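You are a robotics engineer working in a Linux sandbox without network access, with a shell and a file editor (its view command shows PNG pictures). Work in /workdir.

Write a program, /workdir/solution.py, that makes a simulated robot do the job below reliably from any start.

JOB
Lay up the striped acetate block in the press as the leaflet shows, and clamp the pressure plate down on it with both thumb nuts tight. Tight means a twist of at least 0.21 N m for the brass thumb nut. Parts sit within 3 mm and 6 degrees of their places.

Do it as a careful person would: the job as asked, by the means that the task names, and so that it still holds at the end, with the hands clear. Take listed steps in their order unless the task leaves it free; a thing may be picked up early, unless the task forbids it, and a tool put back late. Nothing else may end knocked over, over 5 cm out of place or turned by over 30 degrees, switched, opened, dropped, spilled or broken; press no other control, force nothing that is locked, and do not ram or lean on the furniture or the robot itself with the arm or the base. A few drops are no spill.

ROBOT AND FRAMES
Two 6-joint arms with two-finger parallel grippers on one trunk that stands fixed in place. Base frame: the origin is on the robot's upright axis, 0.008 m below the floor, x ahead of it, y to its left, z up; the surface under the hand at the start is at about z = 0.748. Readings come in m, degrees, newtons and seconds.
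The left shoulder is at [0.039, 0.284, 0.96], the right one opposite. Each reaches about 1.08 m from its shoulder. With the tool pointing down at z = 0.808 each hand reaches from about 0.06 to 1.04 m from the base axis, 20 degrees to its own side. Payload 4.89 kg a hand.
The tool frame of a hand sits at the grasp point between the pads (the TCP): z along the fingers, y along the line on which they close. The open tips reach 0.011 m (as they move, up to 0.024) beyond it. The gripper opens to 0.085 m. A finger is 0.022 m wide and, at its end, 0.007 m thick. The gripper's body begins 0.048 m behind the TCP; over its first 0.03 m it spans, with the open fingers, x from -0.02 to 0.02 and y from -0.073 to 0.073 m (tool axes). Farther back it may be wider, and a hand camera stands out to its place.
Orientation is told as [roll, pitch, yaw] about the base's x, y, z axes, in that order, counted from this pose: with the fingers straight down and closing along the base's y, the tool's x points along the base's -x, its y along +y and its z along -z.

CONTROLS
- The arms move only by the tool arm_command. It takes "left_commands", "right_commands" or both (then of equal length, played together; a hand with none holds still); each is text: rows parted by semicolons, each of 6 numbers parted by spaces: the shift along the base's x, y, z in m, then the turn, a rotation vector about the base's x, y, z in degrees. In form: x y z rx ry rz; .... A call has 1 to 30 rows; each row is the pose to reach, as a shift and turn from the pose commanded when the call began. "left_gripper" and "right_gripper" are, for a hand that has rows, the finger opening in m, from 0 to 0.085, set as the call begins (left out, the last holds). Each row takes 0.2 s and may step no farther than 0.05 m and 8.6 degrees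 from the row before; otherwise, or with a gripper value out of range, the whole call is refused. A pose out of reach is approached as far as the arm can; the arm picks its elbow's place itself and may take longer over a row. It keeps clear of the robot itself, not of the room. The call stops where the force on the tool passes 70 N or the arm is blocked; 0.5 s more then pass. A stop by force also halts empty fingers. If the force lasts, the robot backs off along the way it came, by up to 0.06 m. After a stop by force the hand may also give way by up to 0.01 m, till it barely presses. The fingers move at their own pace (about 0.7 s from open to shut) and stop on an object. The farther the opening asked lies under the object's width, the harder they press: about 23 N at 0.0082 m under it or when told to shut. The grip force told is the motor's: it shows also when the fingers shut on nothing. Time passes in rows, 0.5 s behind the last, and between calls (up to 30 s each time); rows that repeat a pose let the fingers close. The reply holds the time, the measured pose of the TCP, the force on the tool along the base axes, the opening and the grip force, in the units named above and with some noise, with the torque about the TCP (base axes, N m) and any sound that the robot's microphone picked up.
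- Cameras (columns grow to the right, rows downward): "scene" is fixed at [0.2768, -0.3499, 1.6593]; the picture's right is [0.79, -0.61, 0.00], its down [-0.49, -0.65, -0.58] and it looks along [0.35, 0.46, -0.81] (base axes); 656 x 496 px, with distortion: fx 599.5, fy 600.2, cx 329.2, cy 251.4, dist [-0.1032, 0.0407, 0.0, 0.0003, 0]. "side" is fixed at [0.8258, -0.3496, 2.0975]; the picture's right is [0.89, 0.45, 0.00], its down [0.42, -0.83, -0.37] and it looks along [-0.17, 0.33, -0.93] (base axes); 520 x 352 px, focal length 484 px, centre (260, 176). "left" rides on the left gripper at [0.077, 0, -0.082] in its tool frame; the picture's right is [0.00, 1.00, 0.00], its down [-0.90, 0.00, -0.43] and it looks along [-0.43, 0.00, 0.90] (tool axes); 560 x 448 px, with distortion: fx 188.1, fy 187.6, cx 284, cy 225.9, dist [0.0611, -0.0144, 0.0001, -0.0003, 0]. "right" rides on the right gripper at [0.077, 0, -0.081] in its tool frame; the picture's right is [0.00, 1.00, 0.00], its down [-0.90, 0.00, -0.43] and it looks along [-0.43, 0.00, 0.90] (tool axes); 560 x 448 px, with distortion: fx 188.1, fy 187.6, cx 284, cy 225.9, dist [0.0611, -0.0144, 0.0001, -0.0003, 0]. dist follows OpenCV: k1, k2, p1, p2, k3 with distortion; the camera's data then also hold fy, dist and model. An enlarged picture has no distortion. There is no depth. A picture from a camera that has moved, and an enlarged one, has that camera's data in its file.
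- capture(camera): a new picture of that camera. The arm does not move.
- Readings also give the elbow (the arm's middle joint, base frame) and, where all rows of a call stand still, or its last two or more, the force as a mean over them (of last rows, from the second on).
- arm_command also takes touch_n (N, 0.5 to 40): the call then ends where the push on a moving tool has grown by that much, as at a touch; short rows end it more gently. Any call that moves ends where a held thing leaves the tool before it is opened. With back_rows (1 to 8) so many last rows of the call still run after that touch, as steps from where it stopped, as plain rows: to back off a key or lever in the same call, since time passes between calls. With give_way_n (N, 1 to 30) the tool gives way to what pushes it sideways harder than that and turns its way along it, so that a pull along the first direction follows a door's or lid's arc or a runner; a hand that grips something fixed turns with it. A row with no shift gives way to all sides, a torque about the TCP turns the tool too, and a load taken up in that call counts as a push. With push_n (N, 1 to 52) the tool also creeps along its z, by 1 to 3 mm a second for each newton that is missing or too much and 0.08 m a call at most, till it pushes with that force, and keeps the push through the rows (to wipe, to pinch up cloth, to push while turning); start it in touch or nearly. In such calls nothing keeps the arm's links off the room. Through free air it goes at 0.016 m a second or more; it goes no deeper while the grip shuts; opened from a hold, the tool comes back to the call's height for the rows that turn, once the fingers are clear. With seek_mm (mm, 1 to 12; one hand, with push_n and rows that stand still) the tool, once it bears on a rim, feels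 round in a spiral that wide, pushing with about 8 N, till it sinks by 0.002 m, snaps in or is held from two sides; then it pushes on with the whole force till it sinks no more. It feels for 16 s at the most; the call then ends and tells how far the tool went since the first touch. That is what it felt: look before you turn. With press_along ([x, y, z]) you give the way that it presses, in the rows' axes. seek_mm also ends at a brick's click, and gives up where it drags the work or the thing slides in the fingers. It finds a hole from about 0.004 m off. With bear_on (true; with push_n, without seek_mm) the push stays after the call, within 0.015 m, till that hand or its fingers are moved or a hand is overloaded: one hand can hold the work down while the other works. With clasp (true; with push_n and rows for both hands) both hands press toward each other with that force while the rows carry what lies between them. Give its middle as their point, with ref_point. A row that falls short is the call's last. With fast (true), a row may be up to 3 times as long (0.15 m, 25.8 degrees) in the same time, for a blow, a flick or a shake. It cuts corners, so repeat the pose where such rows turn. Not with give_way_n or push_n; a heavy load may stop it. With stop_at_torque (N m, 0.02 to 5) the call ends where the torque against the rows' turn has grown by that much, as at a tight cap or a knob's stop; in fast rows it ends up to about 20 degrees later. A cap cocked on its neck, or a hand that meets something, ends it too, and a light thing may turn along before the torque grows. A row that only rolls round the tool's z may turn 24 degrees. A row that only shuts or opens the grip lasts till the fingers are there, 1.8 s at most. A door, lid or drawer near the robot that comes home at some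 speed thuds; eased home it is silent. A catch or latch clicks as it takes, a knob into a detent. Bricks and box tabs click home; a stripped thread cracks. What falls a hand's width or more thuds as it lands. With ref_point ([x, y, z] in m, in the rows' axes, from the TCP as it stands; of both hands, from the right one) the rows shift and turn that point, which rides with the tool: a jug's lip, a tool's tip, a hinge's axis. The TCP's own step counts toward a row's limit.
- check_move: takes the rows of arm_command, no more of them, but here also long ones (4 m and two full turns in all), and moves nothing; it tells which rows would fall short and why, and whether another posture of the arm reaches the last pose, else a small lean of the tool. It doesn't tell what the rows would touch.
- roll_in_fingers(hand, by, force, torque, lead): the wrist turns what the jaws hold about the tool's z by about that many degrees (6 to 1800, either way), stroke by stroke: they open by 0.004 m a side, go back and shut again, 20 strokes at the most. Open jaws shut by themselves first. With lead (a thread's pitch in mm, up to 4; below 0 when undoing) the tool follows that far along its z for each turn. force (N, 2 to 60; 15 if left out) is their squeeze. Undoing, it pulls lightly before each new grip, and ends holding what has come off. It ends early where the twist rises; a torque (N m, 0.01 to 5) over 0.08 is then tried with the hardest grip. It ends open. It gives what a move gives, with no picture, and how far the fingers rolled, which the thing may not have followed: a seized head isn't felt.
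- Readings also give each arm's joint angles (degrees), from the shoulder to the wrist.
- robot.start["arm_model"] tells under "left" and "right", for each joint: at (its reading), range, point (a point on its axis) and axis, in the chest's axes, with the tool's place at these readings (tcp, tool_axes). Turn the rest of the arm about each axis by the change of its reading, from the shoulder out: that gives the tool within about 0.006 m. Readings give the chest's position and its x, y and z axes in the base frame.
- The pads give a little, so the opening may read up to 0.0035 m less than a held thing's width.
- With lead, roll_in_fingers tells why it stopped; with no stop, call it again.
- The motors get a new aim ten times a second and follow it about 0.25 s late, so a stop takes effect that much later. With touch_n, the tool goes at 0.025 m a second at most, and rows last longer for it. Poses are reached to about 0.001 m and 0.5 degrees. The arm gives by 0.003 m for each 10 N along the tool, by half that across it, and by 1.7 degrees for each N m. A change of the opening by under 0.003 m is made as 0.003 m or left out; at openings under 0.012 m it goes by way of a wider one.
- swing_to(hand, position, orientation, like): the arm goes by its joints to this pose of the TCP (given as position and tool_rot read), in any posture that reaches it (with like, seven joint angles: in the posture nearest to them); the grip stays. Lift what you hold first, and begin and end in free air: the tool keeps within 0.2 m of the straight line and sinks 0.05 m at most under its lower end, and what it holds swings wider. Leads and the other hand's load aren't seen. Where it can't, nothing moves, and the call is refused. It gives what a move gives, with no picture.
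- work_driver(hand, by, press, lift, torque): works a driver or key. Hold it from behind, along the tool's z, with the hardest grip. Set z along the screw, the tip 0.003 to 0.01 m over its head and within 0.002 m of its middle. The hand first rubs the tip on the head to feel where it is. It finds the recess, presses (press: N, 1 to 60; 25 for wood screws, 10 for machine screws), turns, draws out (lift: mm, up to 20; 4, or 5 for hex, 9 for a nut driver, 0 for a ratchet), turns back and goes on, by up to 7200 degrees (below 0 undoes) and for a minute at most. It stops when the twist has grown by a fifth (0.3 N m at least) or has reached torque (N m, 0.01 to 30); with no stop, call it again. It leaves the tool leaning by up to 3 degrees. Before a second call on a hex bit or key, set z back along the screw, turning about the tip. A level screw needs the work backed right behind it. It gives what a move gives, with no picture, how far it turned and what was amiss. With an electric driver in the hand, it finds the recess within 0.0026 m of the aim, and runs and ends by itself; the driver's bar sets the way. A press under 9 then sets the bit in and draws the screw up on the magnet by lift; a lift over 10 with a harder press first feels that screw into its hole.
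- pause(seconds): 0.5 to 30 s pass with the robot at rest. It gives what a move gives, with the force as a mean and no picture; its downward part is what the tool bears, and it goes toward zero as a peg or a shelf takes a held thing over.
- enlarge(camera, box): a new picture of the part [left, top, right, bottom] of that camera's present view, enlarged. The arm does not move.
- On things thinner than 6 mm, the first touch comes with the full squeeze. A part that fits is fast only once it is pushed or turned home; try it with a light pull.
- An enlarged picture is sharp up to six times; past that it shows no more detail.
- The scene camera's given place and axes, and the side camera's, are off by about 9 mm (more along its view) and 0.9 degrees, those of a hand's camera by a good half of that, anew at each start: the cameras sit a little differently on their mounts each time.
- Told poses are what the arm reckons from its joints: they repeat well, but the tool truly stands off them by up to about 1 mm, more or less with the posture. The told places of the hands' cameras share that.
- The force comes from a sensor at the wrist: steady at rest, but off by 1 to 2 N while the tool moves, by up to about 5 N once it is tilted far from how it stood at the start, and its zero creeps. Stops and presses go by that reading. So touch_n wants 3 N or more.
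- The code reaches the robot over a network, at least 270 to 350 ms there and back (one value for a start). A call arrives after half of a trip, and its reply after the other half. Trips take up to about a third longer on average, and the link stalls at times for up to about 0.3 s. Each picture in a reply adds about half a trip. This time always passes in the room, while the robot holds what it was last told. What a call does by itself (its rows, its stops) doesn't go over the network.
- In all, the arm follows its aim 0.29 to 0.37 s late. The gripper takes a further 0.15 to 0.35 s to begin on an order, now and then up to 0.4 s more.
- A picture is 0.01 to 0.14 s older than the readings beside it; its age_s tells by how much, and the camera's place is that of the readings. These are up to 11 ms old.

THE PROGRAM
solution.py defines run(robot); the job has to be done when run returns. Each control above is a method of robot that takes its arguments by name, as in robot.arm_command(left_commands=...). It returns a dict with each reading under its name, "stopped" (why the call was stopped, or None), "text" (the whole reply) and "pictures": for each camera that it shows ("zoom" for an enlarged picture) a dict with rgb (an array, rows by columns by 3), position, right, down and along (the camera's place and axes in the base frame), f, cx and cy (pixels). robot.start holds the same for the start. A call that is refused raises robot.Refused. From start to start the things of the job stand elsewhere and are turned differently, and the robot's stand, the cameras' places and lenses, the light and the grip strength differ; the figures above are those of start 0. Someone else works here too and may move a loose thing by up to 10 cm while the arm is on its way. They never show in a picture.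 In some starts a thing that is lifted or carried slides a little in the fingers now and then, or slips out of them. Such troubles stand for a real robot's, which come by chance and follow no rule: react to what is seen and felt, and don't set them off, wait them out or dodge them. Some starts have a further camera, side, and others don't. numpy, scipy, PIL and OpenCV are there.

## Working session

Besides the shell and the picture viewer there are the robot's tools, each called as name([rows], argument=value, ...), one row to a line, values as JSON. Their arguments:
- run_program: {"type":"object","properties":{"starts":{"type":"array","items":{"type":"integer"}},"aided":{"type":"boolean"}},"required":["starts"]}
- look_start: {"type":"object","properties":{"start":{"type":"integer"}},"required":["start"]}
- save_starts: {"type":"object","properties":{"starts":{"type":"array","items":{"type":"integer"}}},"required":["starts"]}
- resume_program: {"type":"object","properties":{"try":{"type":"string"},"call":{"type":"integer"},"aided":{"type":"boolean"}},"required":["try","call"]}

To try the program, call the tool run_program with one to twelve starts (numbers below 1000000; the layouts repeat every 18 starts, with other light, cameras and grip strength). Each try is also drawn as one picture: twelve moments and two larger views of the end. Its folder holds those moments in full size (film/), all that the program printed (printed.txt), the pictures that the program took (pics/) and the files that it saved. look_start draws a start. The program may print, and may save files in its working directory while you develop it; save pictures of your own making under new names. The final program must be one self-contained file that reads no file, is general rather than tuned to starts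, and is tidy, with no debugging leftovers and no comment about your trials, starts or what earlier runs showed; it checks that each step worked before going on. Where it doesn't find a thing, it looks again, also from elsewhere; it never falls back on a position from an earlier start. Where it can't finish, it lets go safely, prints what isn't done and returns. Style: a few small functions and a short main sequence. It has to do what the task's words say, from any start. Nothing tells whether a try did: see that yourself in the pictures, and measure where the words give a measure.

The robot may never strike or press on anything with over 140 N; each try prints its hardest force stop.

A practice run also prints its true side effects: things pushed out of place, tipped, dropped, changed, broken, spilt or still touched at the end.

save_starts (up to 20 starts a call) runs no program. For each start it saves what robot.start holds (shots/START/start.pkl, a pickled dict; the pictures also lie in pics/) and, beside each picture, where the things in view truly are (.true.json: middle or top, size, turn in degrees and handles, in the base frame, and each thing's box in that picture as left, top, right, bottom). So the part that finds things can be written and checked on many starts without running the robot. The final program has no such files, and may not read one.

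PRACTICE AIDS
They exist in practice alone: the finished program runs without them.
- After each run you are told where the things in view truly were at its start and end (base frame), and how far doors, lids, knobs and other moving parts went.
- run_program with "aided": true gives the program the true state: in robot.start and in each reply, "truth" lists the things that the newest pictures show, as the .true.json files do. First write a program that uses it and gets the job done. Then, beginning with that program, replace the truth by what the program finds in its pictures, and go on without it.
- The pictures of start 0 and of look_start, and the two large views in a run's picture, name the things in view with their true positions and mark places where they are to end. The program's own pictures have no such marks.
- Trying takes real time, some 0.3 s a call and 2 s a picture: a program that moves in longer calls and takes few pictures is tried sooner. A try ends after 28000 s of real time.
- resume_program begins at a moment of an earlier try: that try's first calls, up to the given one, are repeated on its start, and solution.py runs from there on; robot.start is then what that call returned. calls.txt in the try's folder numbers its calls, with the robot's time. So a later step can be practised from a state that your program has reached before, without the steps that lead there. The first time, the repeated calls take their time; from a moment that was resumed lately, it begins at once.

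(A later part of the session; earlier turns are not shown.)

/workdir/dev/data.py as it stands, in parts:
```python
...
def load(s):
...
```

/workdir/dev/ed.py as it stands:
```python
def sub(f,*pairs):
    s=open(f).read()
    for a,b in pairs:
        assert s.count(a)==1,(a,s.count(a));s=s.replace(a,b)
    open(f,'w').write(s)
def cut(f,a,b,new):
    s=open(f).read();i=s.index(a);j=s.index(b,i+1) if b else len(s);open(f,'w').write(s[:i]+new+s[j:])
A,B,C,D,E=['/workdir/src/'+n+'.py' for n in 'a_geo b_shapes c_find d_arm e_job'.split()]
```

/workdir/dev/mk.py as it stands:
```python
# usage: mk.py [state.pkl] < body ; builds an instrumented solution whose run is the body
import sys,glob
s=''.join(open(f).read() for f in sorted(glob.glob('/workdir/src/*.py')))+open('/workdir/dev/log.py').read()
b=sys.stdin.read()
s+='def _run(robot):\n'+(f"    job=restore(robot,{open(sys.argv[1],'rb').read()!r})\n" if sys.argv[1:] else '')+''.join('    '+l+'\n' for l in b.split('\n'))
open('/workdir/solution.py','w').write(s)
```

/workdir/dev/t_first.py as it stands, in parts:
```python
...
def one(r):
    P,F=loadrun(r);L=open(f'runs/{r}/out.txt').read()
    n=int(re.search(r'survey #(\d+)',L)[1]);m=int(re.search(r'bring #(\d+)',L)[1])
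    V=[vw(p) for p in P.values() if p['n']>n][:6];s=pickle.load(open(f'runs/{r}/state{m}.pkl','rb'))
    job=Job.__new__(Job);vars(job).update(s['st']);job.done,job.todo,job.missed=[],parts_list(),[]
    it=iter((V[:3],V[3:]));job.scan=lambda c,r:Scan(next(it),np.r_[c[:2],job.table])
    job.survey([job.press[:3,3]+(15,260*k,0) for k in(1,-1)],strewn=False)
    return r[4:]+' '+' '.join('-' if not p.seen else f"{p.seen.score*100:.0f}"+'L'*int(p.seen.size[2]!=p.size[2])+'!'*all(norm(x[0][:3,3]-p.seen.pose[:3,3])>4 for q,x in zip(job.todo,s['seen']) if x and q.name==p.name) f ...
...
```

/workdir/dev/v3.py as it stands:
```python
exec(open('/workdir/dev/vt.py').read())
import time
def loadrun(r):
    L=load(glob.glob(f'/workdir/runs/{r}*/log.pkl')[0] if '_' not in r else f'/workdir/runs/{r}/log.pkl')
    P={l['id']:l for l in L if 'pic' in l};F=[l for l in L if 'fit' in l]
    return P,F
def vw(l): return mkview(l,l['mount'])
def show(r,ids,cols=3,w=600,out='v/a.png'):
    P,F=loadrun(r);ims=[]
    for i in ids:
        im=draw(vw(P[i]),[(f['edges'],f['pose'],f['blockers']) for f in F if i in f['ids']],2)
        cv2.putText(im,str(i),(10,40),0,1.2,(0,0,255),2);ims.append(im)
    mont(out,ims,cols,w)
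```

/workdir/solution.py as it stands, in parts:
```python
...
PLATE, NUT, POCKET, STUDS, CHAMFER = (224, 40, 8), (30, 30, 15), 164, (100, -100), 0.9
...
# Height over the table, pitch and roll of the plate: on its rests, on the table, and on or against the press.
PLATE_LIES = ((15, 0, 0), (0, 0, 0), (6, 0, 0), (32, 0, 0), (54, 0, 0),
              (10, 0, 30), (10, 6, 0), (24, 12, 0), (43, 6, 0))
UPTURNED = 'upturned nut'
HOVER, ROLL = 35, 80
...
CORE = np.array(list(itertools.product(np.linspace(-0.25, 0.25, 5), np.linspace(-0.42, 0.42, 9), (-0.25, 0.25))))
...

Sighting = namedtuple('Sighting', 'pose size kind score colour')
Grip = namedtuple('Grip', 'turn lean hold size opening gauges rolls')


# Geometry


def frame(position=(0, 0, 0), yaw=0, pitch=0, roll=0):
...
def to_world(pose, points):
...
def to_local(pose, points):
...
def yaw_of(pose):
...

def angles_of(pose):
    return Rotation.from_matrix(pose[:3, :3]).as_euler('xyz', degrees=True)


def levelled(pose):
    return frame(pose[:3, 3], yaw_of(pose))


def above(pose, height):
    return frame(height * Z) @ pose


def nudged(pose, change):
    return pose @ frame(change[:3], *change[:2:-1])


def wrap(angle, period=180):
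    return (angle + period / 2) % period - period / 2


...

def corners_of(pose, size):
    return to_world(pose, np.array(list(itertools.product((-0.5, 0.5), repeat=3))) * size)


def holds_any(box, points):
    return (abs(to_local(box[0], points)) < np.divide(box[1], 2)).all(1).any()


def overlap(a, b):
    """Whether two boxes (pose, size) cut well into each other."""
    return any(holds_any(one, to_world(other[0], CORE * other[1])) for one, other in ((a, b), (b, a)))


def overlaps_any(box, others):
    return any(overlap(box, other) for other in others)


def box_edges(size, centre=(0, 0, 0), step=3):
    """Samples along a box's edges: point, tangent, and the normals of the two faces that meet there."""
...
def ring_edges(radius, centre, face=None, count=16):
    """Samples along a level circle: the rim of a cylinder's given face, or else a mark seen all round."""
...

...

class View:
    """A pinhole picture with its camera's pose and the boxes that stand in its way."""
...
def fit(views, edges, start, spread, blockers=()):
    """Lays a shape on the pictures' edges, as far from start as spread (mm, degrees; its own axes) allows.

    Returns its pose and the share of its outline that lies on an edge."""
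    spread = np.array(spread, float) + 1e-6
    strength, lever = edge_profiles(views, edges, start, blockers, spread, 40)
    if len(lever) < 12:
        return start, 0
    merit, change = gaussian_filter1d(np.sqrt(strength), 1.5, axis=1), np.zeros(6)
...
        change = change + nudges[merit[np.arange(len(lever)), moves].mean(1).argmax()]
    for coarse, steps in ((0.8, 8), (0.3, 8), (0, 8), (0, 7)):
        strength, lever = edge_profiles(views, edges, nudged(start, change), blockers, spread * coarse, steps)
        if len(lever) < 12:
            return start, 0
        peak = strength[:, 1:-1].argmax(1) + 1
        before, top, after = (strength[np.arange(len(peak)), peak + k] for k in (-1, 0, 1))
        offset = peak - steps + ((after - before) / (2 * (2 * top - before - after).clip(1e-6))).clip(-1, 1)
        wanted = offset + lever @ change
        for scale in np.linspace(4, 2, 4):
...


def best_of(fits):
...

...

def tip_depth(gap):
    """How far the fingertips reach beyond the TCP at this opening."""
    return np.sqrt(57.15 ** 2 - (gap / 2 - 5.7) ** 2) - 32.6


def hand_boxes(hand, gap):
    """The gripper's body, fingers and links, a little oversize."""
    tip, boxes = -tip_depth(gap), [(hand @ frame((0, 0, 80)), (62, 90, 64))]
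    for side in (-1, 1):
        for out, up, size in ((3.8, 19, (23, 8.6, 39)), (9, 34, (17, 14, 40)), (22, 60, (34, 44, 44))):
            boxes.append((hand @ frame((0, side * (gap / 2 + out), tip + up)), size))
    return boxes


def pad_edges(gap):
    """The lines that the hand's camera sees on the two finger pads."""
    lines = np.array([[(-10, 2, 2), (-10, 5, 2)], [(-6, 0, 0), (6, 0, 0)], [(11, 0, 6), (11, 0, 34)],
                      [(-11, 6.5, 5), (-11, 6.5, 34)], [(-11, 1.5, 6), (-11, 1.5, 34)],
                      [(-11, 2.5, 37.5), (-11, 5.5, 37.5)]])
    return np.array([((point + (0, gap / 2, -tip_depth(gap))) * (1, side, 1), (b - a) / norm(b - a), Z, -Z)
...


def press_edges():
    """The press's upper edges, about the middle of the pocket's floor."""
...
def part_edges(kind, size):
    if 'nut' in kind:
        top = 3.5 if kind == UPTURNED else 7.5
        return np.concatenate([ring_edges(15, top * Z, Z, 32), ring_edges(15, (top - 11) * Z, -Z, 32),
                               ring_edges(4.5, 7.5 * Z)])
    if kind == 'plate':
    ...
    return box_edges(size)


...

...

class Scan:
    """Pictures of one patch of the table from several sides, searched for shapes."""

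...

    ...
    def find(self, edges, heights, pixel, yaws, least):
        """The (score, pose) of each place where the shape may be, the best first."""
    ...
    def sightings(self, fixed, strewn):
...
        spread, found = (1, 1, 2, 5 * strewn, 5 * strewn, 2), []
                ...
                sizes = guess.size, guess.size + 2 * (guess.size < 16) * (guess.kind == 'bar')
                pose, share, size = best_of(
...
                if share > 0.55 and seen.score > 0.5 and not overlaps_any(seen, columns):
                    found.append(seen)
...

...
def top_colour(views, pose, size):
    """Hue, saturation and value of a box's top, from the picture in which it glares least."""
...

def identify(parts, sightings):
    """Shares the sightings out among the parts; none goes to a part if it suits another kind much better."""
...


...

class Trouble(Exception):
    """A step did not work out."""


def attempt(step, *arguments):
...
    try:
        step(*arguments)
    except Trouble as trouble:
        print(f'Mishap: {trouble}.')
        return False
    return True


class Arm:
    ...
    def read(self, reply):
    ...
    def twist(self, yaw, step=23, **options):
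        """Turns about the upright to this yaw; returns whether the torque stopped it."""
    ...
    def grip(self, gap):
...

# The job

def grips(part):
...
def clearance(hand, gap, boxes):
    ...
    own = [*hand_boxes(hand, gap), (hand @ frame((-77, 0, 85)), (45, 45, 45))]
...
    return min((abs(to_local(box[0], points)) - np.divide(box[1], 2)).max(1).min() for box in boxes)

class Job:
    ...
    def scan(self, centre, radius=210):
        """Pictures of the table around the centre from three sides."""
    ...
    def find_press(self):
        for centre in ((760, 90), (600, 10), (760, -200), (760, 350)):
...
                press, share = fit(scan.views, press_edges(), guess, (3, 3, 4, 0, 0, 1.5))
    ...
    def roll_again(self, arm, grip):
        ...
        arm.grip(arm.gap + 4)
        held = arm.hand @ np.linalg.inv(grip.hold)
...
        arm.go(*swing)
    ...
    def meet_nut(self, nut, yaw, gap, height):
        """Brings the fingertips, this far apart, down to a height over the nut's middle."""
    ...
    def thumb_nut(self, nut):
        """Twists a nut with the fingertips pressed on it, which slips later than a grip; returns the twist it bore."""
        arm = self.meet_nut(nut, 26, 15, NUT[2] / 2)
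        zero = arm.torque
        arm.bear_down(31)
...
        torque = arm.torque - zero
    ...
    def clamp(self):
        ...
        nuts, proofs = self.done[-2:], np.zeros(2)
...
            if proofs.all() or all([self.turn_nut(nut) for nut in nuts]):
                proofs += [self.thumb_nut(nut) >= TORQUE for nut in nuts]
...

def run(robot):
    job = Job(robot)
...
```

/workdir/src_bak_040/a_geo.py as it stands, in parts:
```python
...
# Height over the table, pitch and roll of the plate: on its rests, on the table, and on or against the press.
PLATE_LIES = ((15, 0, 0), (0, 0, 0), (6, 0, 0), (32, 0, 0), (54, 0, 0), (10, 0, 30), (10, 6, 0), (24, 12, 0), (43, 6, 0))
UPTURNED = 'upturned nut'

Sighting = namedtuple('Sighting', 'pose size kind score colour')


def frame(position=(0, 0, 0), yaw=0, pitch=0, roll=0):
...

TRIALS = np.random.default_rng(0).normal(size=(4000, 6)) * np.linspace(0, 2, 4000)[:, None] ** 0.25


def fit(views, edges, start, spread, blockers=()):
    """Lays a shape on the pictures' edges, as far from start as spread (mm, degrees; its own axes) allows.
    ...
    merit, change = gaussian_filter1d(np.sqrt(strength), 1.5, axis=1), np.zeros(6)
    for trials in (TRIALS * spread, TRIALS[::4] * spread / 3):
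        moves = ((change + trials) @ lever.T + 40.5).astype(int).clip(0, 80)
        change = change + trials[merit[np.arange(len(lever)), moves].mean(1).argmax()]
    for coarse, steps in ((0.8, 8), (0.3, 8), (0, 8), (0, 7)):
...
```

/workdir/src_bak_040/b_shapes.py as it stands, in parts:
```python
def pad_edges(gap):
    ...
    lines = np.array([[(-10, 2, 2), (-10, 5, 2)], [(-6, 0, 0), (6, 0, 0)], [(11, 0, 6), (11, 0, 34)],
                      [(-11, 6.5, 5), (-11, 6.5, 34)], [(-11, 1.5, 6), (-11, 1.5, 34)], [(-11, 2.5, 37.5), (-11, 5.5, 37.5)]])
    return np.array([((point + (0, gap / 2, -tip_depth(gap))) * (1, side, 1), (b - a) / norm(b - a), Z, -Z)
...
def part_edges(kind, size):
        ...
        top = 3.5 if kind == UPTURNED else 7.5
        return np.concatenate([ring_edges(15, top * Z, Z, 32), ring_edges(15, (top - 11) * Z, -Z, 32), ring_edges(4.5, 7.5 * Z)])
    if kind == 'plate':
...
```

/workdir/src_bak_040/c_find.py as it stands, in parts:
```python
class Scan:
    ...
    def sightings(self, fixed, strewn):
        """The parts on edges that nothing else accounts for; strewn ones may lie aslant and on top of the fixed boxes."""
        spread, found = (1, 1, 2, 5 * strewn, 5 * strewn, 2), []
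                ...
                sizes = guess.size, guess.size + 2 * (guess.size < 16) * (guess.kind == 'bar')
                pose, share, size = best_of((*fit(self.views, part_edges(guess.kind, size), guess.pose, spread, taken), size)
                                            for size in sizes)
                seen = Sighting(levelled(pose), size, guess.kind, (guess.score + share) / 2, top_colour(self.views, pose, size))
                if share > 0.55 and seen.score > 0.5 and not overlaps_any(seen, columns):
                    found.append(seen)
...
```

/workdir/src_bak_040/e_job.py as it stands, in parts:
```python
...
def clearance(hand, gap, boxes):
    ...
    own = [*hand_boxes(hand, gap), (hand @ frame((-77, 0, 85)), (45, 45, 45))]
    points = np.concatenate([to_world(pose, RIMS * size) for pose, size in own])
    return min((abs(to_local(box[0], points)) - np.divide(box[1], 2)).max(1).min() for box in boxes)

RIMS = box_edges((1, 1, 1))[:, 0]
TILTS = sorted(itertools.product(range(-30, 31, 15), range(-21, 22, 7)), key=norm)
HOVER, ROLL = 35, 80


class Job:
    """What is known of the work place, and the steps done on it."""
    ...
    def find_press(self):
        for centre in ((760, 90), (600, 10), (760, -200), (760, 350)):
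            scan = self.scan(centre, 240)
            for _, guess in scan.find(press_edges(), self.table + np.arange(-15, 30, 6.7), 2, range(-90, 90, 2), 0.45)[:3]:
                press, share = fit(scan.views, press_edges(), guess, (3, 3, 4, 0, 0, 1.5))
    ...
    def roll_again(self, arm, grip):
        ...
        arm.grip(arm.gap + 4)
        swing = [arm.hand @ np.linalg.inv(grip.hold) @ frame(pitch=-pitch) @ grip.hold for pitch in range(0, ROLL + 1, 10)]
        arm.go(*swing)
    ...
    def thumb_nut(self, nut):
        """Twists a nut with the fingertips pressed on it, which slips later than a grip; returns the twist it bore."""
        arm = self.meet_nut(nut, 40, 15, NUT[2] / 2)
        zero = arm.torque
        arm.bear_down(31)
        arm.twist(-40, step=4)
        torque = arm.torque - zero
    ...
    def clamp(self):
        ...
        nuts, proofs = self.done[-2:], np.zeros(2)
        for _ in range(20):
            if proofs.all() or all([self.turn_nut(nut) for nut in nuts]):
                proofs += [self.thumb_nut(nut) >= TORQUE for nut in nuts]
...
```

```bash
cd /workdir && diff -r src src_bak_040 && cat > /tmp/e.py <<'EOF'
exec(open('/workdir/dev/ed.py').read())
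sub(A,
("""PLATE_LIES = ((15, 0, 0), (0, 0, 0), (6, 0, 0), (32, 0, 0), (54, 0, 0), (10, 0, 30), (10, 6, 0), (24, 12, 0), (43, 6, 0))
UPTURNED = 'upturned nut'

Sighting = namedtuple('Sighting', 'pose size kind score colour')

""",
"""PLATE_LIES = ((15, 0, 0), (0, 0, 0), (6, 0, 0), (32, 0, 0), (54, 0, 0),
              (10, 0, 30), (10, 6, 0), (24, 12, 0), (43, 6, 0))
UPTURNED = 'upturned nut'
HOVER, ROLL = 35, 80
# Points well inside a unit box; the pitches and rolls a fallen part may have; pose changes that a fit tries.
CORE = np.array(list(itertools.product(np.linspace(-0.25, 0.25, 5), np.linspace(-0.42, 0.42, 9), (-0.25, 0.25))))
TILTS = sorted(itertools.product(range(-30, 31, 15), range(-21, 22, 7)), key=np.linalg.norm)
NUDGES = np.random.default_rng(0).normal(size=(4000, 6)) * np.linspace(0, 2, 4000)[:, None] ** 0.25

Sighting = namedtuple('Sighting', 'pose size kind score colour')
Grip = namedtuple('Grip', 'turn lean hold size opening gauges rolls')


# Geometry

"""),
("""TRIALS = np.random.default_rng(0).normal(size=(4000, 6)) * np.linspace(0, 2, 4000)[:, None] ** 0.25


def fit""", "def fit"),
("""    for trials in (TRIALS * spread, TRIALS[::4] * spread / 3):
        moves = ((change + trials) @ lever.T + 40.5).astype(int).clip(0, 80)
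        change = change + trials[merit""",
"""    for nudges in (NUDGES * spread, NUDGES[::4] * spread / 3):
        moves = ((change + nudges) @ lever.T + 40.5).astype(int).clip(0, 80)
        change = change + nudges[merit"""),
("""def nudged(pose, change):
    return pose @ frame(change[:3], *change[:2:-1])


""", ""),
("""def corners_of(pose, size):
    return to_world(pose, np.array(list(itertools.product((-0.5, 0.5), repeat=3))) * size)


""", ""),
("""

def levelled(pose):
    return frame(pose[:3, 3], yaw_of(pose))


def above(pose, height):
    return frame(height * Z) @ pose
""", ""),
("""def wrap(angle""",
"""def angles_of(pose):
    return Rotation.from_matrix(pose[:3, :3]).as_euler('xyz', degrees=True)


def levelled(pose):
    return frame(pose[:3, 3], yaw_of(pose))


def above(pose, height):
    return frame(height * Z) @ pose


def nudged(pose, change):
    return pose @ frame(change[:3], *change[:2:-1])


def wrap(angle"""),
('''def tip_depth(gap):
    """How far the fingertips reach beyond the TCP at this opening."""
    return np.sqrt(57.15 ** 2 - (gap / 2 - 5.7) ** 2) - 32.6


''',
'''def corners_of(pose, size):
    return to_world(pose, np.array(list(itertools.product((-0.5, 0.5), repeat=3))) * size)


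def holds_any(box, points):
    return (abs(to_local(box[0], points)) < np.divide(box[1], 2)).all(1).any()


def overlap(a, b):
    """Whether two boxes (pose, size) cut well into each other."""
    return any(holds_any(one, to_world(other[0], CORE * other[1])) for one, other in ((a, b), (b, a)))


def overlaps_any(box, others):
    return any(overlap(box, other) for other in others)


'''),
('''def hand_boxes(hand, gap):
    """The gripper's body, fingers and links, a little oversize."""
    tip, boxes = -tip_depth(gap), [(hand @ frame((0, 0, 80)), (62, 90, 64))]
    for side in (-1, 1):
        for out, up, size in ((3.8, 19, (23, 8.6, 39)), (9, 34, (17, 14, 40)), (22, 60, (34, 44, 44))):
            boxes.append((hand @ frame((0, side * (gap / 2 + out), tip + up)), size))
    return boxes


''', "# Fitting shapes to pictures\n\n"),
)
sub(B,
('''def pad_edges(gap):''',
'''# Shapes of the hand, the press and the parts

def tip_depth(gap):
    """How far the fingertips reach beyond the TCP at this opening."""
    return np.sqrt(57.15 ** 2 - (gap / 2 - 5.7) ** 2) - 32.6


def hand_boxes(hand, gap):
    """The gripper's body, fingers and links, a little oversize."""
    tip, boxes = -tip_depth(gap), [(hand @ frame((0, 0, 80)), (62, 90, 64))]
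    for side in (-1, 1):
        for out, up, size in ((3.8, 19, (23, 8.6, 39)), (9, 34, (17, 14, 40)), (22, 60, (34, 44, 44))):
            boxes.append((hand @ frame((0, side * (gap / 2 + out), tip + up)), size))
    return boxes


def pad_edges(gap):'''),
("""                      [(-11, 6.5, 5), (-11, 6.5, 34)], [(-11, 1.5, 6), (-11, 1.5, 34)], [(-11, 2.5, 37.5), (-11, 5.5, 37.5)]])""",
"""                      [(-11, 6.5, 5), (-11, 6.5, 34)], [(-11, 1.5, 6), (-11, 1.5, 34)],
                      [(-11, 2.5, 37.5), (-11, 5.5, 37.5)]])"""),
("""        return np.concatenate([ring_edges(15, top * Z, Z, 32), ring_edges(15, (top - 11) * Z, -Z, 32), ring_edges(4.5, 7.5 * Z)])""",
"""        return np.concatenate([ring_edges(15, top * Z, Z, 32), ring_edges(15, (top - 11) * Z, -Z, 32),
                               ring_edges(4.5, 7.5 * Z)])"""),
)
sub(C,
("class Scan:", "# Finding things\n\nclass Scan:"),
('''"""The parts on edges that nothing else accounts for; strewn ones may lie aslant and on top of the fixed boxes."""''',
 '''"""The parts on edges that nothing else accounts for; strewn ones may lie aslant and on the fixed boxes."""'''),
("""                pose, share, size = best_of((*fit(self.views, part_edges(guess.kind, size), guess.pose, spread, taken), size)
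                                            for size in sizes)
                seen = Sighting(levelled(pose), size, guess.kind, (guess.score + share) / 2, top_colour(self.views, pose, size))
""",
"""                pose, share, size = best_of(
                    (*fit(self.views, part_edges(guess.kind, size), guess.pose, spread, taken), size) for size in sizes)
                colour = top_colour(self.views, pose, size)
                seen = Sighting(levelled(pose), size, guess.kind, (guess.score + share) / 2, colour)
"""))
cut(C,"def holds_any","def identify","")
sub(D,
("class Trouble(Exception):", "# Moving the arms\n\nclass Trouble(Exception):"),
("""def angles_of(pose):
    return Rotation.from_matrix(pose[:3, :3]).as_euler('xyz', degrees=True)
""",
'''def attempt(step, *arguments):
    """Does a step; returns whether it worked."""
    try:
        step(*arguments)
    except Trouble as trouble:
        print(f'Mishap: {trouble}.')
        return False
    return True
'''))
cut(E,"def attempt(","def run(","")
sub(E,
("""Grip = namedtuple('Grip', 'turn lean hold size opening gauges rolls')

""", "# The job\n"),
("""RIMS = box_edges((1, 1, 1))[:, 0]
TILTS = sorted(itertools.product(range(-30, 31, 15), range(-21, 22, 7)), key=norm)
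HOVER, ROLL = 35, 80


""", ""),
("""    points = np.concatenate([to_world(pose, RIMS * size) for pose, size in own])""",
"""    rims = box_edges((1, 1, 1))[:, 0]
    points = np.concatenate([to_world(pose, rims * size) for pose, size in own])"""),
("""            scan = self.scan(centre, 240)
            for _, guess in scan.find(press_edges(), self.table + np.arange(-15, 30, 6.7), 2, range(-90, 90, 2), 0.45)[:3]:""",
"""            scan, heights = self.scan(centre, 240), self.table + np.arange(-15, 30, 6.7)
            for _, guess in scan.find(press_edges(), heights, 2, range(-90, 90, 2), 0.45)[:3]:"""),
("""        swing = [arm.hand @ np.linalg.inv(grip.hold) @ frame(pitch=-pitch) @ grip.hold for pitch in range(0, ROLL + 1, 10)]""",
"""        held = arm.hand @ np.linalg.inv(grip.hold)
        swing = [held @ frame(pitch=-pitch) @ grip.hold for pitch in range(0, ROLL + 1, 10)]"""),
("self.meet_nut(nut, 40, 15, NUT[2] / 2)","self.meet_nut(nut, 26, 15, NUT[2] / 2)"),
("arm.twist(-40, step=4)","arm.twist(-26, step=2)"),
("for _ in range(20):\n            if proofs","for _ in range(30):\n            if proofs"),
)
EOF
python /tmp/e.py && cat src/*.py > solution.py && python -c "import solution" && awk 'length>120{print FILENAME":"FNR": "length}' src/*.py; python -m pyflakes solution.py 2>&1 | head; wc -l solution.py
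sed -i 's/for k in(1,-1)\],strewn=False)/for k in(1,-1)],[],strewn=False)/' dev/t_first.py; time python dev/t_first.py
```

```text
python3.13: No module named pyflakes
908 solution.py
start40 100 100 100 100 100 100 100 100 100 100 100 100 100 100 100 100 475MB
start45 100 100 100 100 100 100 100 100 100 100 100 100 100 100 100 100 475MB
start0 100 100 100 100 100 100 100 100 100 100 100 100 100 100 100 100 470MB
start12 100 100 100 100 100 100 100 100 100 100 100 100 100 100 100 100 488MB
start13 100 100 100 100 100 100 100 100 100 100 100 100 100 100 100 100 506MB
start15 100 100 100 100 100 100 100 100 100 100 100 100 100 100 100 100 515MB
start2 100 100 100 100 100 100 100 100 100 100 100 100 100 100 100 100 504MB
start37 100 100 100 100 100 100 100 100 100 100 100 100 100 100 100 100 523MB
start5 100 100 100 100 100 100 100 100 100 100 100 100 100 100 100 100 515MB
start9 100 100 100 100 100 100 100 100 100 100 100 100 100 100 100 100 526MB
start10 100 100 100 100 100 100 100 100 100 100 100 100 100 100 100 100 744MB
start15 100 100 100 100 100 100 100 100 100 100 100 100 100 100 100 100 744MB
start3 100 100 100 100 100 100 100 100 100 100 100 100 100 100 100 100 744MB
start6 100 100 100 100 100 100 100 100 100 100 100 100 100 100 100 100 1087MB
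start7 100 100 100 100 100 100 100 100 100 100 100 100 100 100 100 100 1431MB
start8 100 100 100 100 100 100 100 100 100 100 100 100 100 100 100 100 1431MB
real	3m11.658s
user	5m58.330s
sys	0m16.546s
```

```bash
cd /workdir && python - <<'EOF'
import json,glob
for s in (0,5,54321):
    t=json.load(open(f'shots/{s}/pics/000_scene.true.json'))
    t=t if isinstance(t,list) else t.get('things',t)
    print(s,[ (x['name'],x.get('box')) for x in t if 'leaf' in x['name'] or 'press'==x['name'][-5:]])
EOF
```

```text
0 [('acetate press', [235, 226, 365, 306])]
5 [('acetate press', [298, 219, 372, 312])]
54321 [('acetate press', [297, 262, 397, 295])]
```

```bash
cd /workdir && cat dev/v3.py && cat dev/show.py && python - <<'EOF'
import cv2,numpy as np
ims=[cv2.resize(cv2.imread(f'shots/{s}/pics/000_scene.png'),(492,372)) for s in (0,5,9,13,16,54321)]
cv2.imwrite('v/a.png',np.vstack([np.hstack(ims[:3]),np.hstack(ims[3:])]))
EOF
```

```text
exec(open('/workdir/dev/vt.py').read())
import time
def loadrun(r):
    L=load(glob.glob(f'/workdir/runs/{r}*/log.pkl')[0] if '_' not in r else f'/workdir/runs/{r}/log.pkl')
    P={l['id']:l for l in L if 'pic' in l};F=[l for l in L if 'fit' in l]
    return P,F
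def vw(l): return mkview(l,l['mount'])
def show(r,ids,cols=3,w=600,out='v/a.png'):
    P,F=loadrun(r);ims=[]
    for i in ids:
        im=draw(vw(P[i]),[(f['edges'],f['pose'],f['blockers']) for f in F if i in f['ids']],2)
        cv2.putText(im,str(i),(10,40),0,1.2,(0,0,255),2);ims.append(im)
    mont(out,ims,cols,w)
exec(open('/workdir/dev/v3.py').read())
ids=[int(a) for a in sys.argv[2:]];show(sys.argv[1],ids,*((3,600) if len(ids)<=6 else (4,450)))
```

View /workdir/v/a.png

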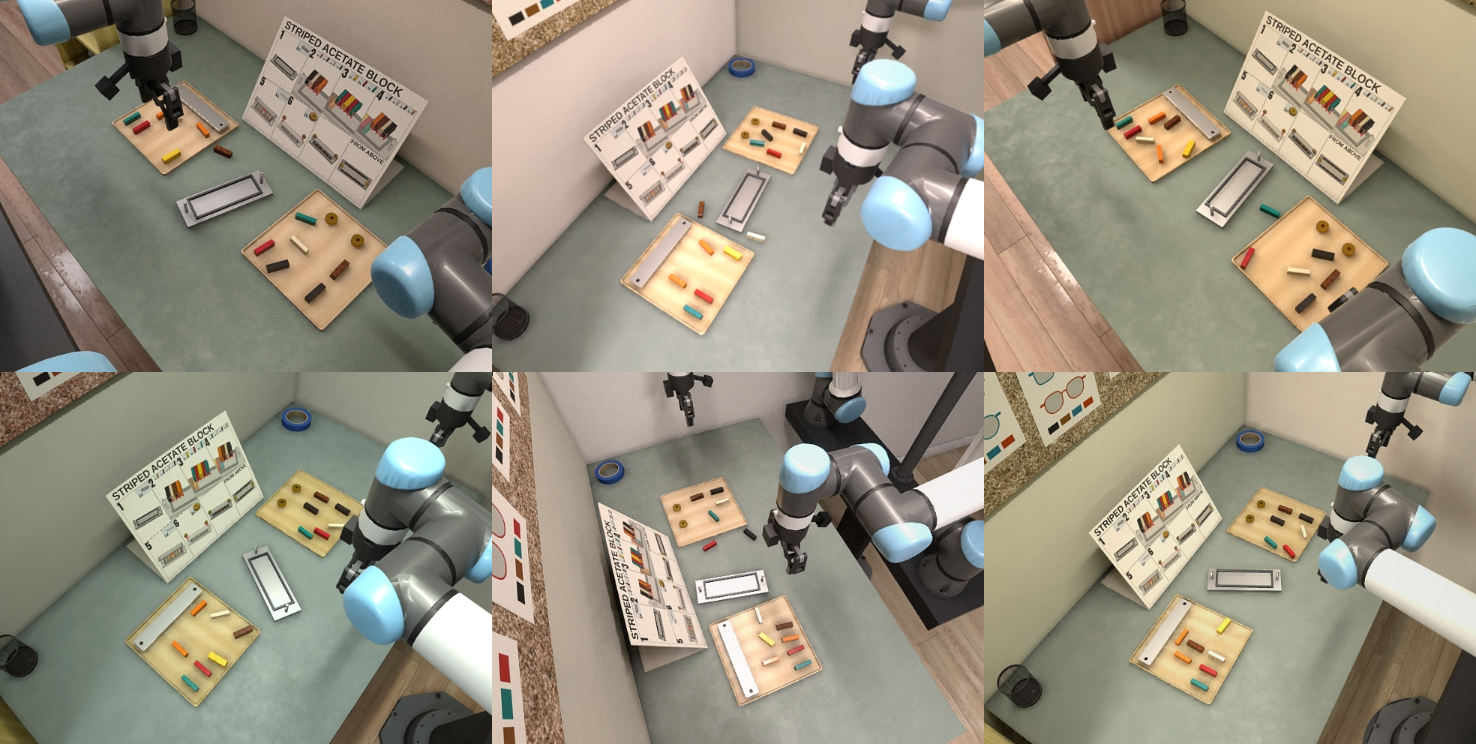

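```bash
cd /workdir && python - <<'EOF'
import cv2,numpy as np,glob,os
up=lambda s:cv2.resize(cv2.imread(f'shots/{s}/pics/000_scene.png'),None,fx=2,fy=2,interpolation=cv2.INTER_CUBIC)
k=2*656/492
src=np.float32([(285,16),(427,100),(368,208),(243,119)])*k
H0=cv2.getPerspectiveTransform(src,np.float32([(0,0),(480,0),(480,340),(0,340)]))
ref=cv2.warpPerspective(up(0),H0,(480,340))
S=cv2.AffineFeature_create(cv2.SIFT_create(),3);kr,dr=S.detectAndCompute(ref,None);S1=cv2.SIFT_create()
out=[]
for s in sorted(map(int,os.listdir('shots'))):
    im=up(s);kp,d=S1.detectAndCompute(im,None)
    m=[a for a,b in cv2.BFMatcher().knnMatch(d,dr,2) if a.distance<220]
    H,i=cv2.findHomography(np.float32([kp[a.queryIdx].pt for a in m]),np.float32([kr[a.trainIdx].pt for a in m]),cv2.USAC_MAGSAC,3,maxIters=20000)
    w=cv2.warpPerspective(im,H,(480,340))[35:185,115:] if H is not None else np.zeros((150,365,3),np.uint8)
    w=w.copy();cv2.putText(w,str(s),(2,145),0,.6,(0,0,255),2);out.append(w)
out+= [out[0]*0]*(-len(out)%4)
cv2.imwrite('v/a.png',np.vstack([np.hstack(out[i:i+4]) for i in range(0,len(out),4)]))
EOF
```

```text
(no output)
```

View /workdir/v/a.png

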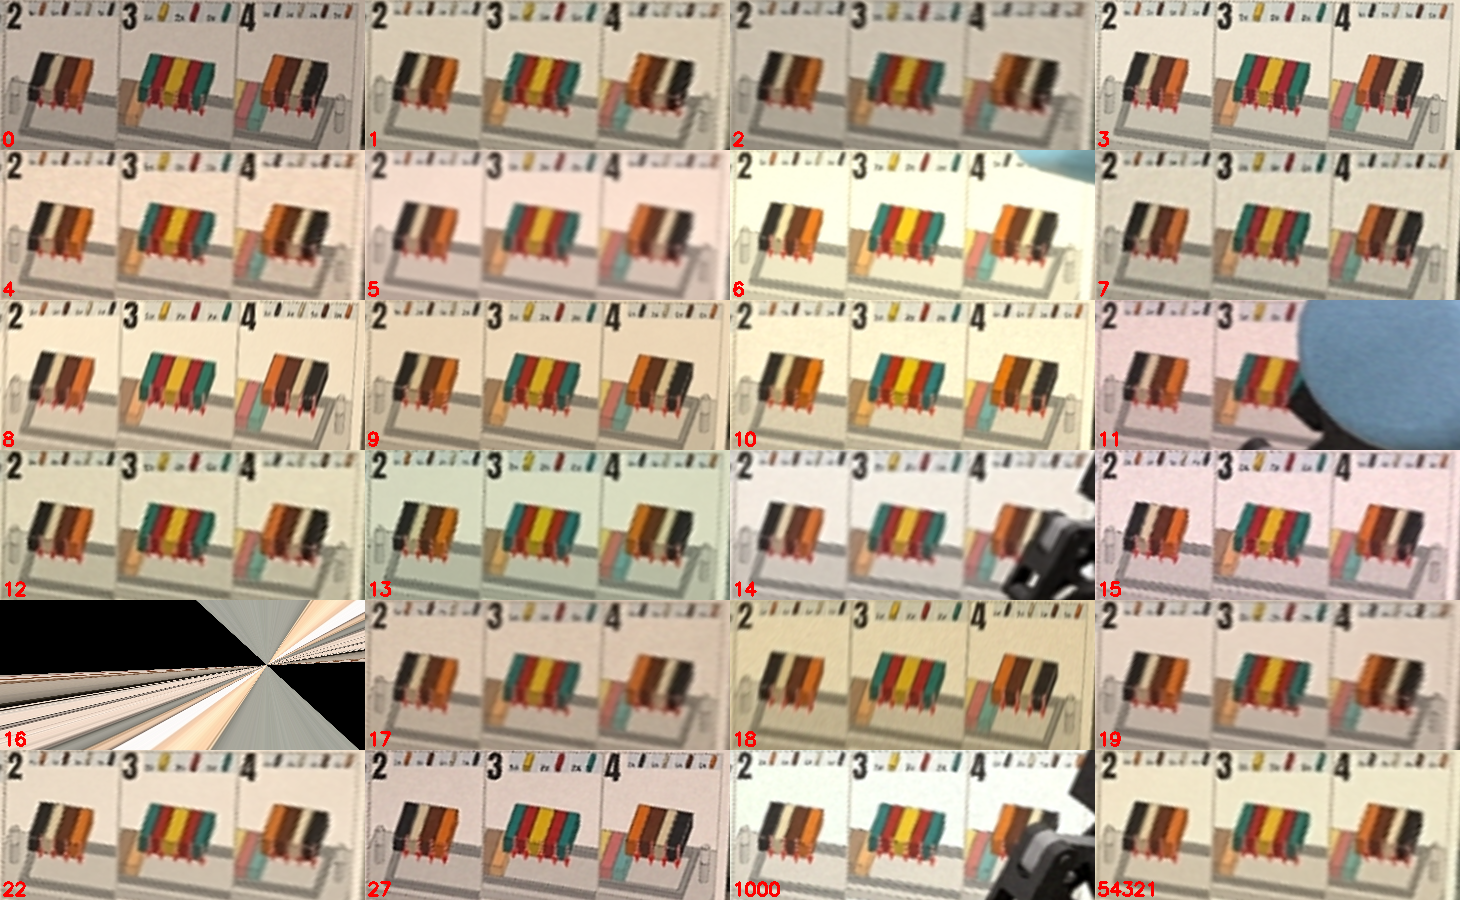

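```bash
cd /workdir && cat > dev/lint.py <<'EOF'
import ast,builtins,re
s=open('/workdir/solution.py').read();t=ast.parse(s)
defs={n.name for n in ast.walk(t) if isinstance(n,(ast.FunctionDef,ast.ClassDef))}
st={n.id for n in ast.walk(t) if isinstance(n,ast.Name) and isinstance(n.ctx,ast.Store)}|{n.arg for n in ast.walk(t) if isinstance(n,ast.arg)}|{(a.asname or a.name) for n in ast.walk(t) if isinstance(n,(ast.Import,ast.ImportFrom)) for a in n.names}
ld={n.id for n in ast.walk(t) if isinstance(n,ast.Name) and isinstance(n.ctx,ast.Load)};at={n.attr for n in ast.walk(t) if isinstance(n,ast.Attribute)}
print('undefined',ld-st-defs-set(dir(builtins)));print('unused',(st|defs)-ld-at);print('3 blank',len(re.findall(r'\n\n\n\n',s)),'long',sum(len(l)>120 for l in s.split('\n')),'lines',s.count('\n'))
EOF
python dev/lint.py
```

```text
undefined {'refusal', 'trouble'}
unused {'_', 'run', '__init__'}
3 blank 0 long 0 lines 908
```

run_program(starts=[200,201,202,203,204,205])

```text
start 200: the program ran to its end; ended at 1237 s after 624 calls; force stops 0; side effects: none; picture: runs/041_start200/film.png
truly, at the start (base frame, m): acetate press middle [0.741, -0.029, 0.762], turned 33.0 degrees; black acetate bar middle [0.604, -0.377, 0.749], turned -98.0 degrees; cream acetate bar middle [0.69, 0.209, 0.749], turned -118.0 degrees; brown acetate bar middle [0.684, -0.385, 0.749], turned -94.0 degrees; orange acetate bar middle [0.751, 0.264, 0.749], turned -98.0 degrees; teal acetate bar middle [0.676, 0.318, 0.749], turned -96.0 degrees; red acetate bar middle [0.755, -0.232, 0.749], turned -109.0 degrees; yellow acetate bar middle [0.658, 0.135, 0.749], turned -98.0 degrees; red acetate bar middle [0.672, 0.272, 0.749], turned -96.0 degrees;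 teal acetate bar middle [0.673, -0.238, 0.749], turned 56.0 degrees; orange acetate bar middle [0.764, 0.201, 0.749], turned 125.0 degrees; brown acetate bar middle [0.751, 0.129, 0.749], turned 122.0 degrees; cream acetate bar middle [0.595, -0.277, 0.749], turned -19.0 degrees; black acetate bar middle [0.587, -0.153, 0.744], turned -3.0 degrees; pressure plate middle [0.831, 0.21, 0.754], turned -96.0 degrees; brass thumb nut middle [0.779, -0.295, 0.748], turned -96.0 degrees
truly, at the end (base frame, m): acetate press middle [0.741, -0.029, 0.762], turned 33.0 degrees; black acetate bar middle [0.804, 0.012, 0.758], turned -147.0 degrees; cream acetate bar middle [0.794, 0.005, 0.758], turned -147.0 degrees; brown acetate bar middle [0.784, -0.001, 0.758], turned -147.0 degrees; orange acetate bar middle [0.773, -0.008, 0.758], turned -147.0 degrees; teal acetate bar middle [0.72, -0.042, 0.758], turned -147.0 degrees; red acetate bar middle [0.754, -0.021, 0.758], turned -147.0 degrees; yellow acetate bar middle [0.742, -0.029, 0.758], turned -147.0 degrees; red acetate bar middle [0.73, -0.036, 0.758], turned -147.0 degrees; teal acetate bar middle [0.763, -0.014, 0.758], turned 33.0 degrees; orange acetate bar middle [0.711, -0.049, 0.758], turned -147.0 degrees; brown acetate bar middle [0.7, -0.056, 0.758], turned -147.0 degrees; cream acetate bar middle [0.69, -0.063, 0.758], turned 33.0 degrees; black acetate bar middle [0.68, -0.07, 0.758], turned 33.0 degrees; pressure plate middle [0.741, -0.03, 0.771], turned -147.0 degrees; brass thumb nut middle [0.825, 0.026, 0.783], turned -31.0 degrees
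The block is laid up and clamped.

start 201: the program ran to its end; ended at 1320 s after 656 calls; force stops 0; side effects: none; picture: runs/041_start201/film.png
truly, at the start (base frame, m): acetate press middle [0.685, 0.106, 0.773], turned -40.0 degrees; black acetate bar middle [0.581, -0.209, 0.76], turned -96.0 degrees; cream acetate bar middle [0.596, 0.391, 0.76], turned -91.0 degrees; brown acetate bar middle [0.661, -0.214, 0.76], turned -92.0 degrees; orange acetate bar middle [0.677, 0.435, 0.76], turned -93.0 degrees; teal acetate bar middle [0.598, 0.482, 0.76], turned -91.0 degrees; red acetate bar middle [0.571, -0.054, 0.76], turned -71.0 degrees; yellow acetate bar middle [0.686, 0.29, 0.76], turned -128.0 degrees; red acetate bar middle [0.597, 0.437, 0.76], turned -91.0 degrees; teal acetate bar middle [0.668, -0.094, 0.76], turned -92.0 degrees; orange acetate bar middle [0.665, 0.386, 0.76], turned 94.0 degrees; brown acetate bar middle [0.596, 0.345, 0.76], turned -91.0 degrees; cream acetate bar middle [0.669, -0.056, 0.76], turned -124.0 degrees; black acetate bar middle [0.645, -0.143, 0.76], turned 161.0 degrees; pressure plate middle [0.761, 0.388, 0.765], turned -91.0 degrees; brass thumb nut middle [0.752, -0.119, 0.758], turned -94.0 degrees
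truly, at the end (base frame, m): acetate press middle [0.685, 0.106, 0.773], turned -40.0 degrees; black acetate bar middle [0.743, 0.058, 0.769], turned 140.0 degrees; cream acetate bar middle [0.638, 0.145, 0.769], turned 140.0 degrees; brown acetate bar middle [0.724, 0.073, 0.769], turned 140.0 degrees; orange acetate bar middle [0.657, 0.129, 0.769], turned 140.0 degrees; teal acetate bar middle [0.666, 0.122, 0.769], turned 140.0 degrees; red acetate bar middle [0.675, 0.115, 0.769], turned -40.0 degrees; yellow acetate bar middle [0.685, 0.105, 0.769], turned 140.0 degrees; red acetate bar middle [0.697, 0.096, 0.769], turned 140.0 degrees; teal acetate bar middle [0.706, 0.089, 0.769], turned 140.0 degrees; orange acetate bar middle [0.714, 0.081, 0.769], turned 140.0 degrees; brown acetate bar middle [0.647, 0.137, 0.769], turned 140.0 degrees; cream acetate bar middle [0.733, 0.066, 0.769], turned 140.0 degrees; black acetate bar middle [0.628, 0.154, 0.769], turned 140.0 degrees; pressure plate middle [0.685, 0.105, 0.782], turned 140.0 degrees; brass thumb nut middle [0.762, 0.042, 0.793], turned -96.0 degrees
The block is laid up and clamped.

start 202: the program ran to its end; ended at 1277 s after 648 calls; force stops 0; side effects: none; picture: runs/041_start202/film.png
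truly, at the start (base frame, m): acetate press middle [0.782, -0.033, 0.776], turned -20.0 degrees; black acetate bar middle [0.728, -0.378, 0.763], turned -97.0 degrees; cream acetate bar middle [0.787, 0.219, 0.763], turned -97.0 degrees; brown acetate bar middle [0.808, -0.385, 0.763], turned -93.0 degrees; orange acetate bar middle [0.872, 0.254, 0.763], turned -99.0 degrees; teal acetate bar middle [0.799, 0.31, 0.763], turned -97.0 degrees; red acetate bar middle [0.78, -0.322, 0.763], turned 124.0 degrees; yellow acetate bar middle [0.79, 0.164, 0.763], turned 126.0 degrees; red acetate bar middle [0.793, 0.264, 0.763], turned -97.0 degrees; teal acetate bar middle [0.844, -0.163, 0.758], turned 117.0 degrees; orange acetate bar middle [0.859, 0.095, 0.763], turned 80.0 degrees; brown acetate bar middle [0.858, 0.212, 0.763], turned -83.0 degrees; cream acetate bar middle [0.801, -0.238, 0.763], turned -159.0 degrees; black acetate bar middle [0.855, -0.334, 0.763], turned -18.0 degrees; pressure plate middle [0.951, 0.198, 0.768], turned -97.0 degrees; brass thumb nut middle [0.902, -0.293, 0.761], turned -95.0 degrees
truly, at the end (base frame, m): acetate press middle [0.782, -0.033, 0.776], turned -20.0 degrees; black acetate bar middle [0.853, -0.059, 0.772], turned 160.0 degrees; cream acetate bar middle [0.842, -0.055, 0.772], turned 160.0 degrees; brown acetate bar middle [0.736, -0.016, 0.772], turned 160.0 degrees; orange acetate bar middle [0.818, -0.046, 0.772], turned 160.0 degrees; teal acetate bar middle [0.807, -0.043, 0.772], turned 160.0 degrees; red acetate bar middle [0.796, -0.039, 0.772], turned 160.0 degrees; yellow acetate bar middle [0.783, -0.034, 0.772], turned 160.0 degrees; red acetate bar middle [0.77, -0.029, 0.772], turned 160.0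 degrees; teal acetate bar middle [0.759, -0.025, 0.772], turned 160.0 degrees; orange acetate bar middle [0.748, -0.021, 0.772], turned -20.0 degrees; brown acetate bar middle [0.83, -0.05, 0.772], turned -20.0 degrees; cream acetate bar middle [0.725, -0.012, 0.772], turned 160.0 degrees; black acetate bar middle [0.712, -0.007, 0.772], turned -19.0 degrees; pressure plate middle [0.782, -0.033, 0.785], turned 160.0 degrees; brass thumb nut middle [0.688, 0.001, 0.796], turned 154.0 degrees
The block is laid up and clamped.

start 203: the program ran to its end; ended at 1368 s after 648 calls; force stops 0; side effects: none; picture: runs/041_start203/film.png
truly, at the start (base frame, m): acetate press middle [0.783, 0.156, 0.771], turned -81.0 degrees; black acetate bar middle [0.776, -0.185, 0.758], turned -86.0 degrees; cream acetate bar middle [0.684, 0.251, 0.753], turned 105.0 degrees; brown acetate bar middle [0.856, -0.176, 0.758], turned -82.0 degrees; orange acetate bar middle [0.78, 0.472, 0.758], turned -89.0 degrees; teal acetate bar middle [0.697, 0.513, 0.758], turned -87.0 degrees; red acetate bar middle [0.802, -0.047, 0.758], turned -86.0 degrees; yellow acetate bar middle [0.708, 0.329, 0.758], turned -89.0 degrees; red acetate bar middle [0.7, 0.467, 0.758], turned -87.0 degrees; teal acetate bar middle [0.874, -0.058, 0.758], turned -70.0 degrees; orange acetate bar middle [0.777, 0.354, 0.758], turned -104.0 degrees; brown acetate bar middle [0.867, 0.262, 0.753], turned 32.0 degrees; cream acetate bar middle [0.734, -0.118, 0.758], turned -167.0 degrees; black acetate bar middle [0.866, -0.11, 0.758], turned -113.0 degrees; pressure plate middle [0.867, 0.43, 0.763], turned -87.0 degrees; brass thumb nut middle [0.93, -0.068, 0.757],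 turned -84.0 degrees
truly, at the end (base frame, m): acetate press middle [0.783, 0.156, 0.771], turned -81.0 degrees; black acetate bar middle [0.771, 0.23, 0.767], turned -81.0 degrees; cream acetate bar middle [0.792, 0.094, 0.767], turned 99.0 degrees; brown acetate bar middle [0.79, 0.106, 0.767], turned -81.0 degrees; orange acetate bar middle [0.777, 0.192, 0.767], turned -81.0 degrees; teal acetate bar middle [0.787, 0.13, 0.767], turned -81.0 degrees; red acetate bar middle [0.78, 0.169, 0.767], turned -81.0 degrees; yellow acetate bar middle [0.783, 0.155, 0.767], turned -81.0 degrees; red acetate bar middle [0.785, 0.142, 0.767], turned -81.0 degrees; teal acetate bar middle [0.779, 0.181, 0.767], turned -81.0 degrees; orange acetate bar middle [0.789, 0.119, 0.767], turned 99.0 degrees; brown acetate bar middle [0.775, 0.205, 0.767], turned -80.0 degrees; cream acetate bar middle [0.773, 0.218, 0.767], turned 99.0 degrees; black acetate bar middle [0.794, 0.082, 0.767], turned 99.0 degrees; pressure plate middle [0.783, 0.156, 0.78], turned -81.0 degrees; brass thumb nut middle [0.767, 0.255, 0.792], turned 86.0 degrees
Mishap: the left arm did not arrive (stopped in row 5 (left hand): the held thing left the tool; the commanded pose is now the measured one).
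The block is laid up and clamped.

start 204: the program ran to its end; ended at 5319 s after 2457 calls; force stops 0; side effects: none; picture: runs/041_start204/film.png
truly, at the start (base frame, m): acetate press middle [0.828, 0.115, 0.76], turned 127.0 degrees; black acetate bar middle [0.734, -0.235, 0.747], turned -90.0 degrees; cream acetate bar middle [0.781, 0.302, 0.747], turned 98.0 degrees; brown acetate bar middle [0.814, -0.233, 0.747], turned -86.0 degrees; orange acetate bar middle [0.793, 0.423, 0.747], turned -89.0 degrees; teal acetate bar middle [0.711, 0.465, 0.747], turned -87.0 degrees; red acetate bar middle [0.81, -0.076, 0.747], turned -115.0 degrees; yellow acetate bar middle [0.708, 0.3, 0.747], turned -165.0 degrees; red acetate bar middle [0.713, 0.419, 0.747], turned -87.0 degrees; teal acetate bar middle [0.81, -0.113, 0.747], turned -86.0 degrees; orange acetate bar middle [0.797, 0.331, 0.747], turned -89.0 degrees; brown acetate bar middle [0.804, 0.384, 0.747], turned 85.0 degrees; cream acetate bar middle [0.768, -0.155, 0.747], turned 53.0 degrees; black acetate bar middle [0.822, -0.17, 0.747], turned -18.0 degrees; pressure plate middle [0.88, 0.381, 0.752], turned -87.0 degrees; brass thumb nut middle [0.896, -0.13, 0.746], turned -88.0 degrees
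truly, at the end (base frame, m): acetate press middle [0.828, 0.114, 0.76], turned 127.0 degrees; black acetate bar middle [0.873, 0.054, 0.756], turned 127.0 degrees; cream acetate bar middle [0.866, 0.064, 0.756], turned -53.0 degrees; brown acetate bar middle [0.859, 0.074, 0.756], turned -53.0 degrees; orange acetate bar middle [0.806, 0.143, 0.756], turned -53.0 degrees; teal acetate bar middle [0.814, 0.134, 0.756], turned -53.0 degrees; red acetate bar middle [0.82, 0.125, 0.756], turned 127.0 degrees; yellow acetate bar middle [0.829, 0.114, 0.756], turned 127.0 degrees; red acetate bar middle [0.837, 0.102, 0.756], turned -53.0 degrees; teal acetate bar middle [0.844, 0.093, 0.756], turned -53.0 degrees; orange acetate bar middle [0.851, 0.084, 0.756], turned -53.0 degrees; brown acetate bar middle [0.799, 0.154, 0.756], turned -53.0 degrees; cream acetate bar middle [0.791, 0.164, 0.756], turned -53.0 degrees; black acetate bar middle [0.783, 0.174, 0.756], turned -53.0 degrees; pressure plate middle [0.829, 0.114, 0.769], turned -53.0 degrees; brass thumb nut middle [0.768, 0.194, 0.781], turned 179.0 degrees
Mishap: a thumb nut does not get tight.
Mishap: the press is not to be seen.
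Stopped, as a thumb nut does not get tight. Not done: clamping.

start 205: the program ran to its end; ended at 1236 s after 611 calls; force stops 0; side effects: none; picture: runs/041_start205/film.png
truly, at the start (base frame, m): acetate press middle [0.677, 0.068, 0.764], turned -91.0 degrees; black acetate bar middle [0.612, -0.275, 0.751], turned -93.0 degrees; cream acetate bar middle [0.725, 0.322, 0.751], turned 97.0 degrees; brown acetate bar middle [0.692, -0.276, 0.751], turned -89.0 degrees; orange acetate bar middle [0.718, 0.368, 0.751], turned -94.0 degrees; teal acetate bar middle [0.64, 0.417, 0.751], turned -92.0 degrees; red acetate bar middle [0.619, -0.192, 0.751], turned 152.0 degrees; yellow acetate bar middle [0.615, 0.232, 0.751], turned 118.0 degrees; red acetate bar middle [0.638, 0.371, 0.751], turned -92.0 degrees; teal acetate bar middle [0.725, -0.111, 0.751], turned -76.0 degrees; orange acetate bar middle [0.7, 0.246, 0.751], turned -29.0 degrees; brown acetate bar middle [0.634, 0.279, 0.751], turned -92.0 degrees; cream acetate bar middle [0.753, -0.053, 0.746], turned 136.0 degrees; black acetate bar middle [0.693, -0.216, 0.751], turned -93.0 degrees; pressure plate middle [0.801, 0.319, 0.756], turned -92.0 degrees; brass thumb nut middle [0.779, -0.177, 0.749], turned -91.0 degrees
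truly, at the end (base frame, m): acetate press middle [0.676, 0.068, 0.764], turned -90.0 degrees; black acetate bar middle [0.675, -0.007, 0.76], turned 90.0 degrees; cream acetate bar middle [0.676, 0.005, 0.76], turned 90.0 degrees; brown acetate bar middle [0.676, 0.017, 0.76], turned -90.0 degrees; orange acetate bar middle [0.676, 0.03, 0.759], turned 90.0 degrees; teal acetate bar middle [0.676, 0.042, 0.759], turned 90.0 degrees; red acetate bar middle [0.676, 0.081, 0.759], turned 90.0 degrees; yellow acetate bar middle [0.677, 0.067, 0.759], turned 90.0 degrees; red acetate bar middle [0.676, 0.053, 0.759], turned 90.0 degrees; teal acetate bar middle [0.677, 0.093, 0.759], turned -90.0 degrees; orange acetate bar middle [0.676, 0.104, 0.759], turned -90.0 degrees; brown acetate bar middle [0.676, 0.117, 0.759], turned 90.0 degrees; cream acetate bar middle [0.677, 0.129, 0.759], turned 90.0 degrees; black acetate bar middle [0.677, 0.142, 0.759], turned 89.0 degrees; pressure plate middle [0.676, 0.068, 0.772], turned 90.0 degrees; brass thumb nut middle [0.675, -0.032, 0.784], turned -142.0 degrees
The block is laid up and clamped.
```

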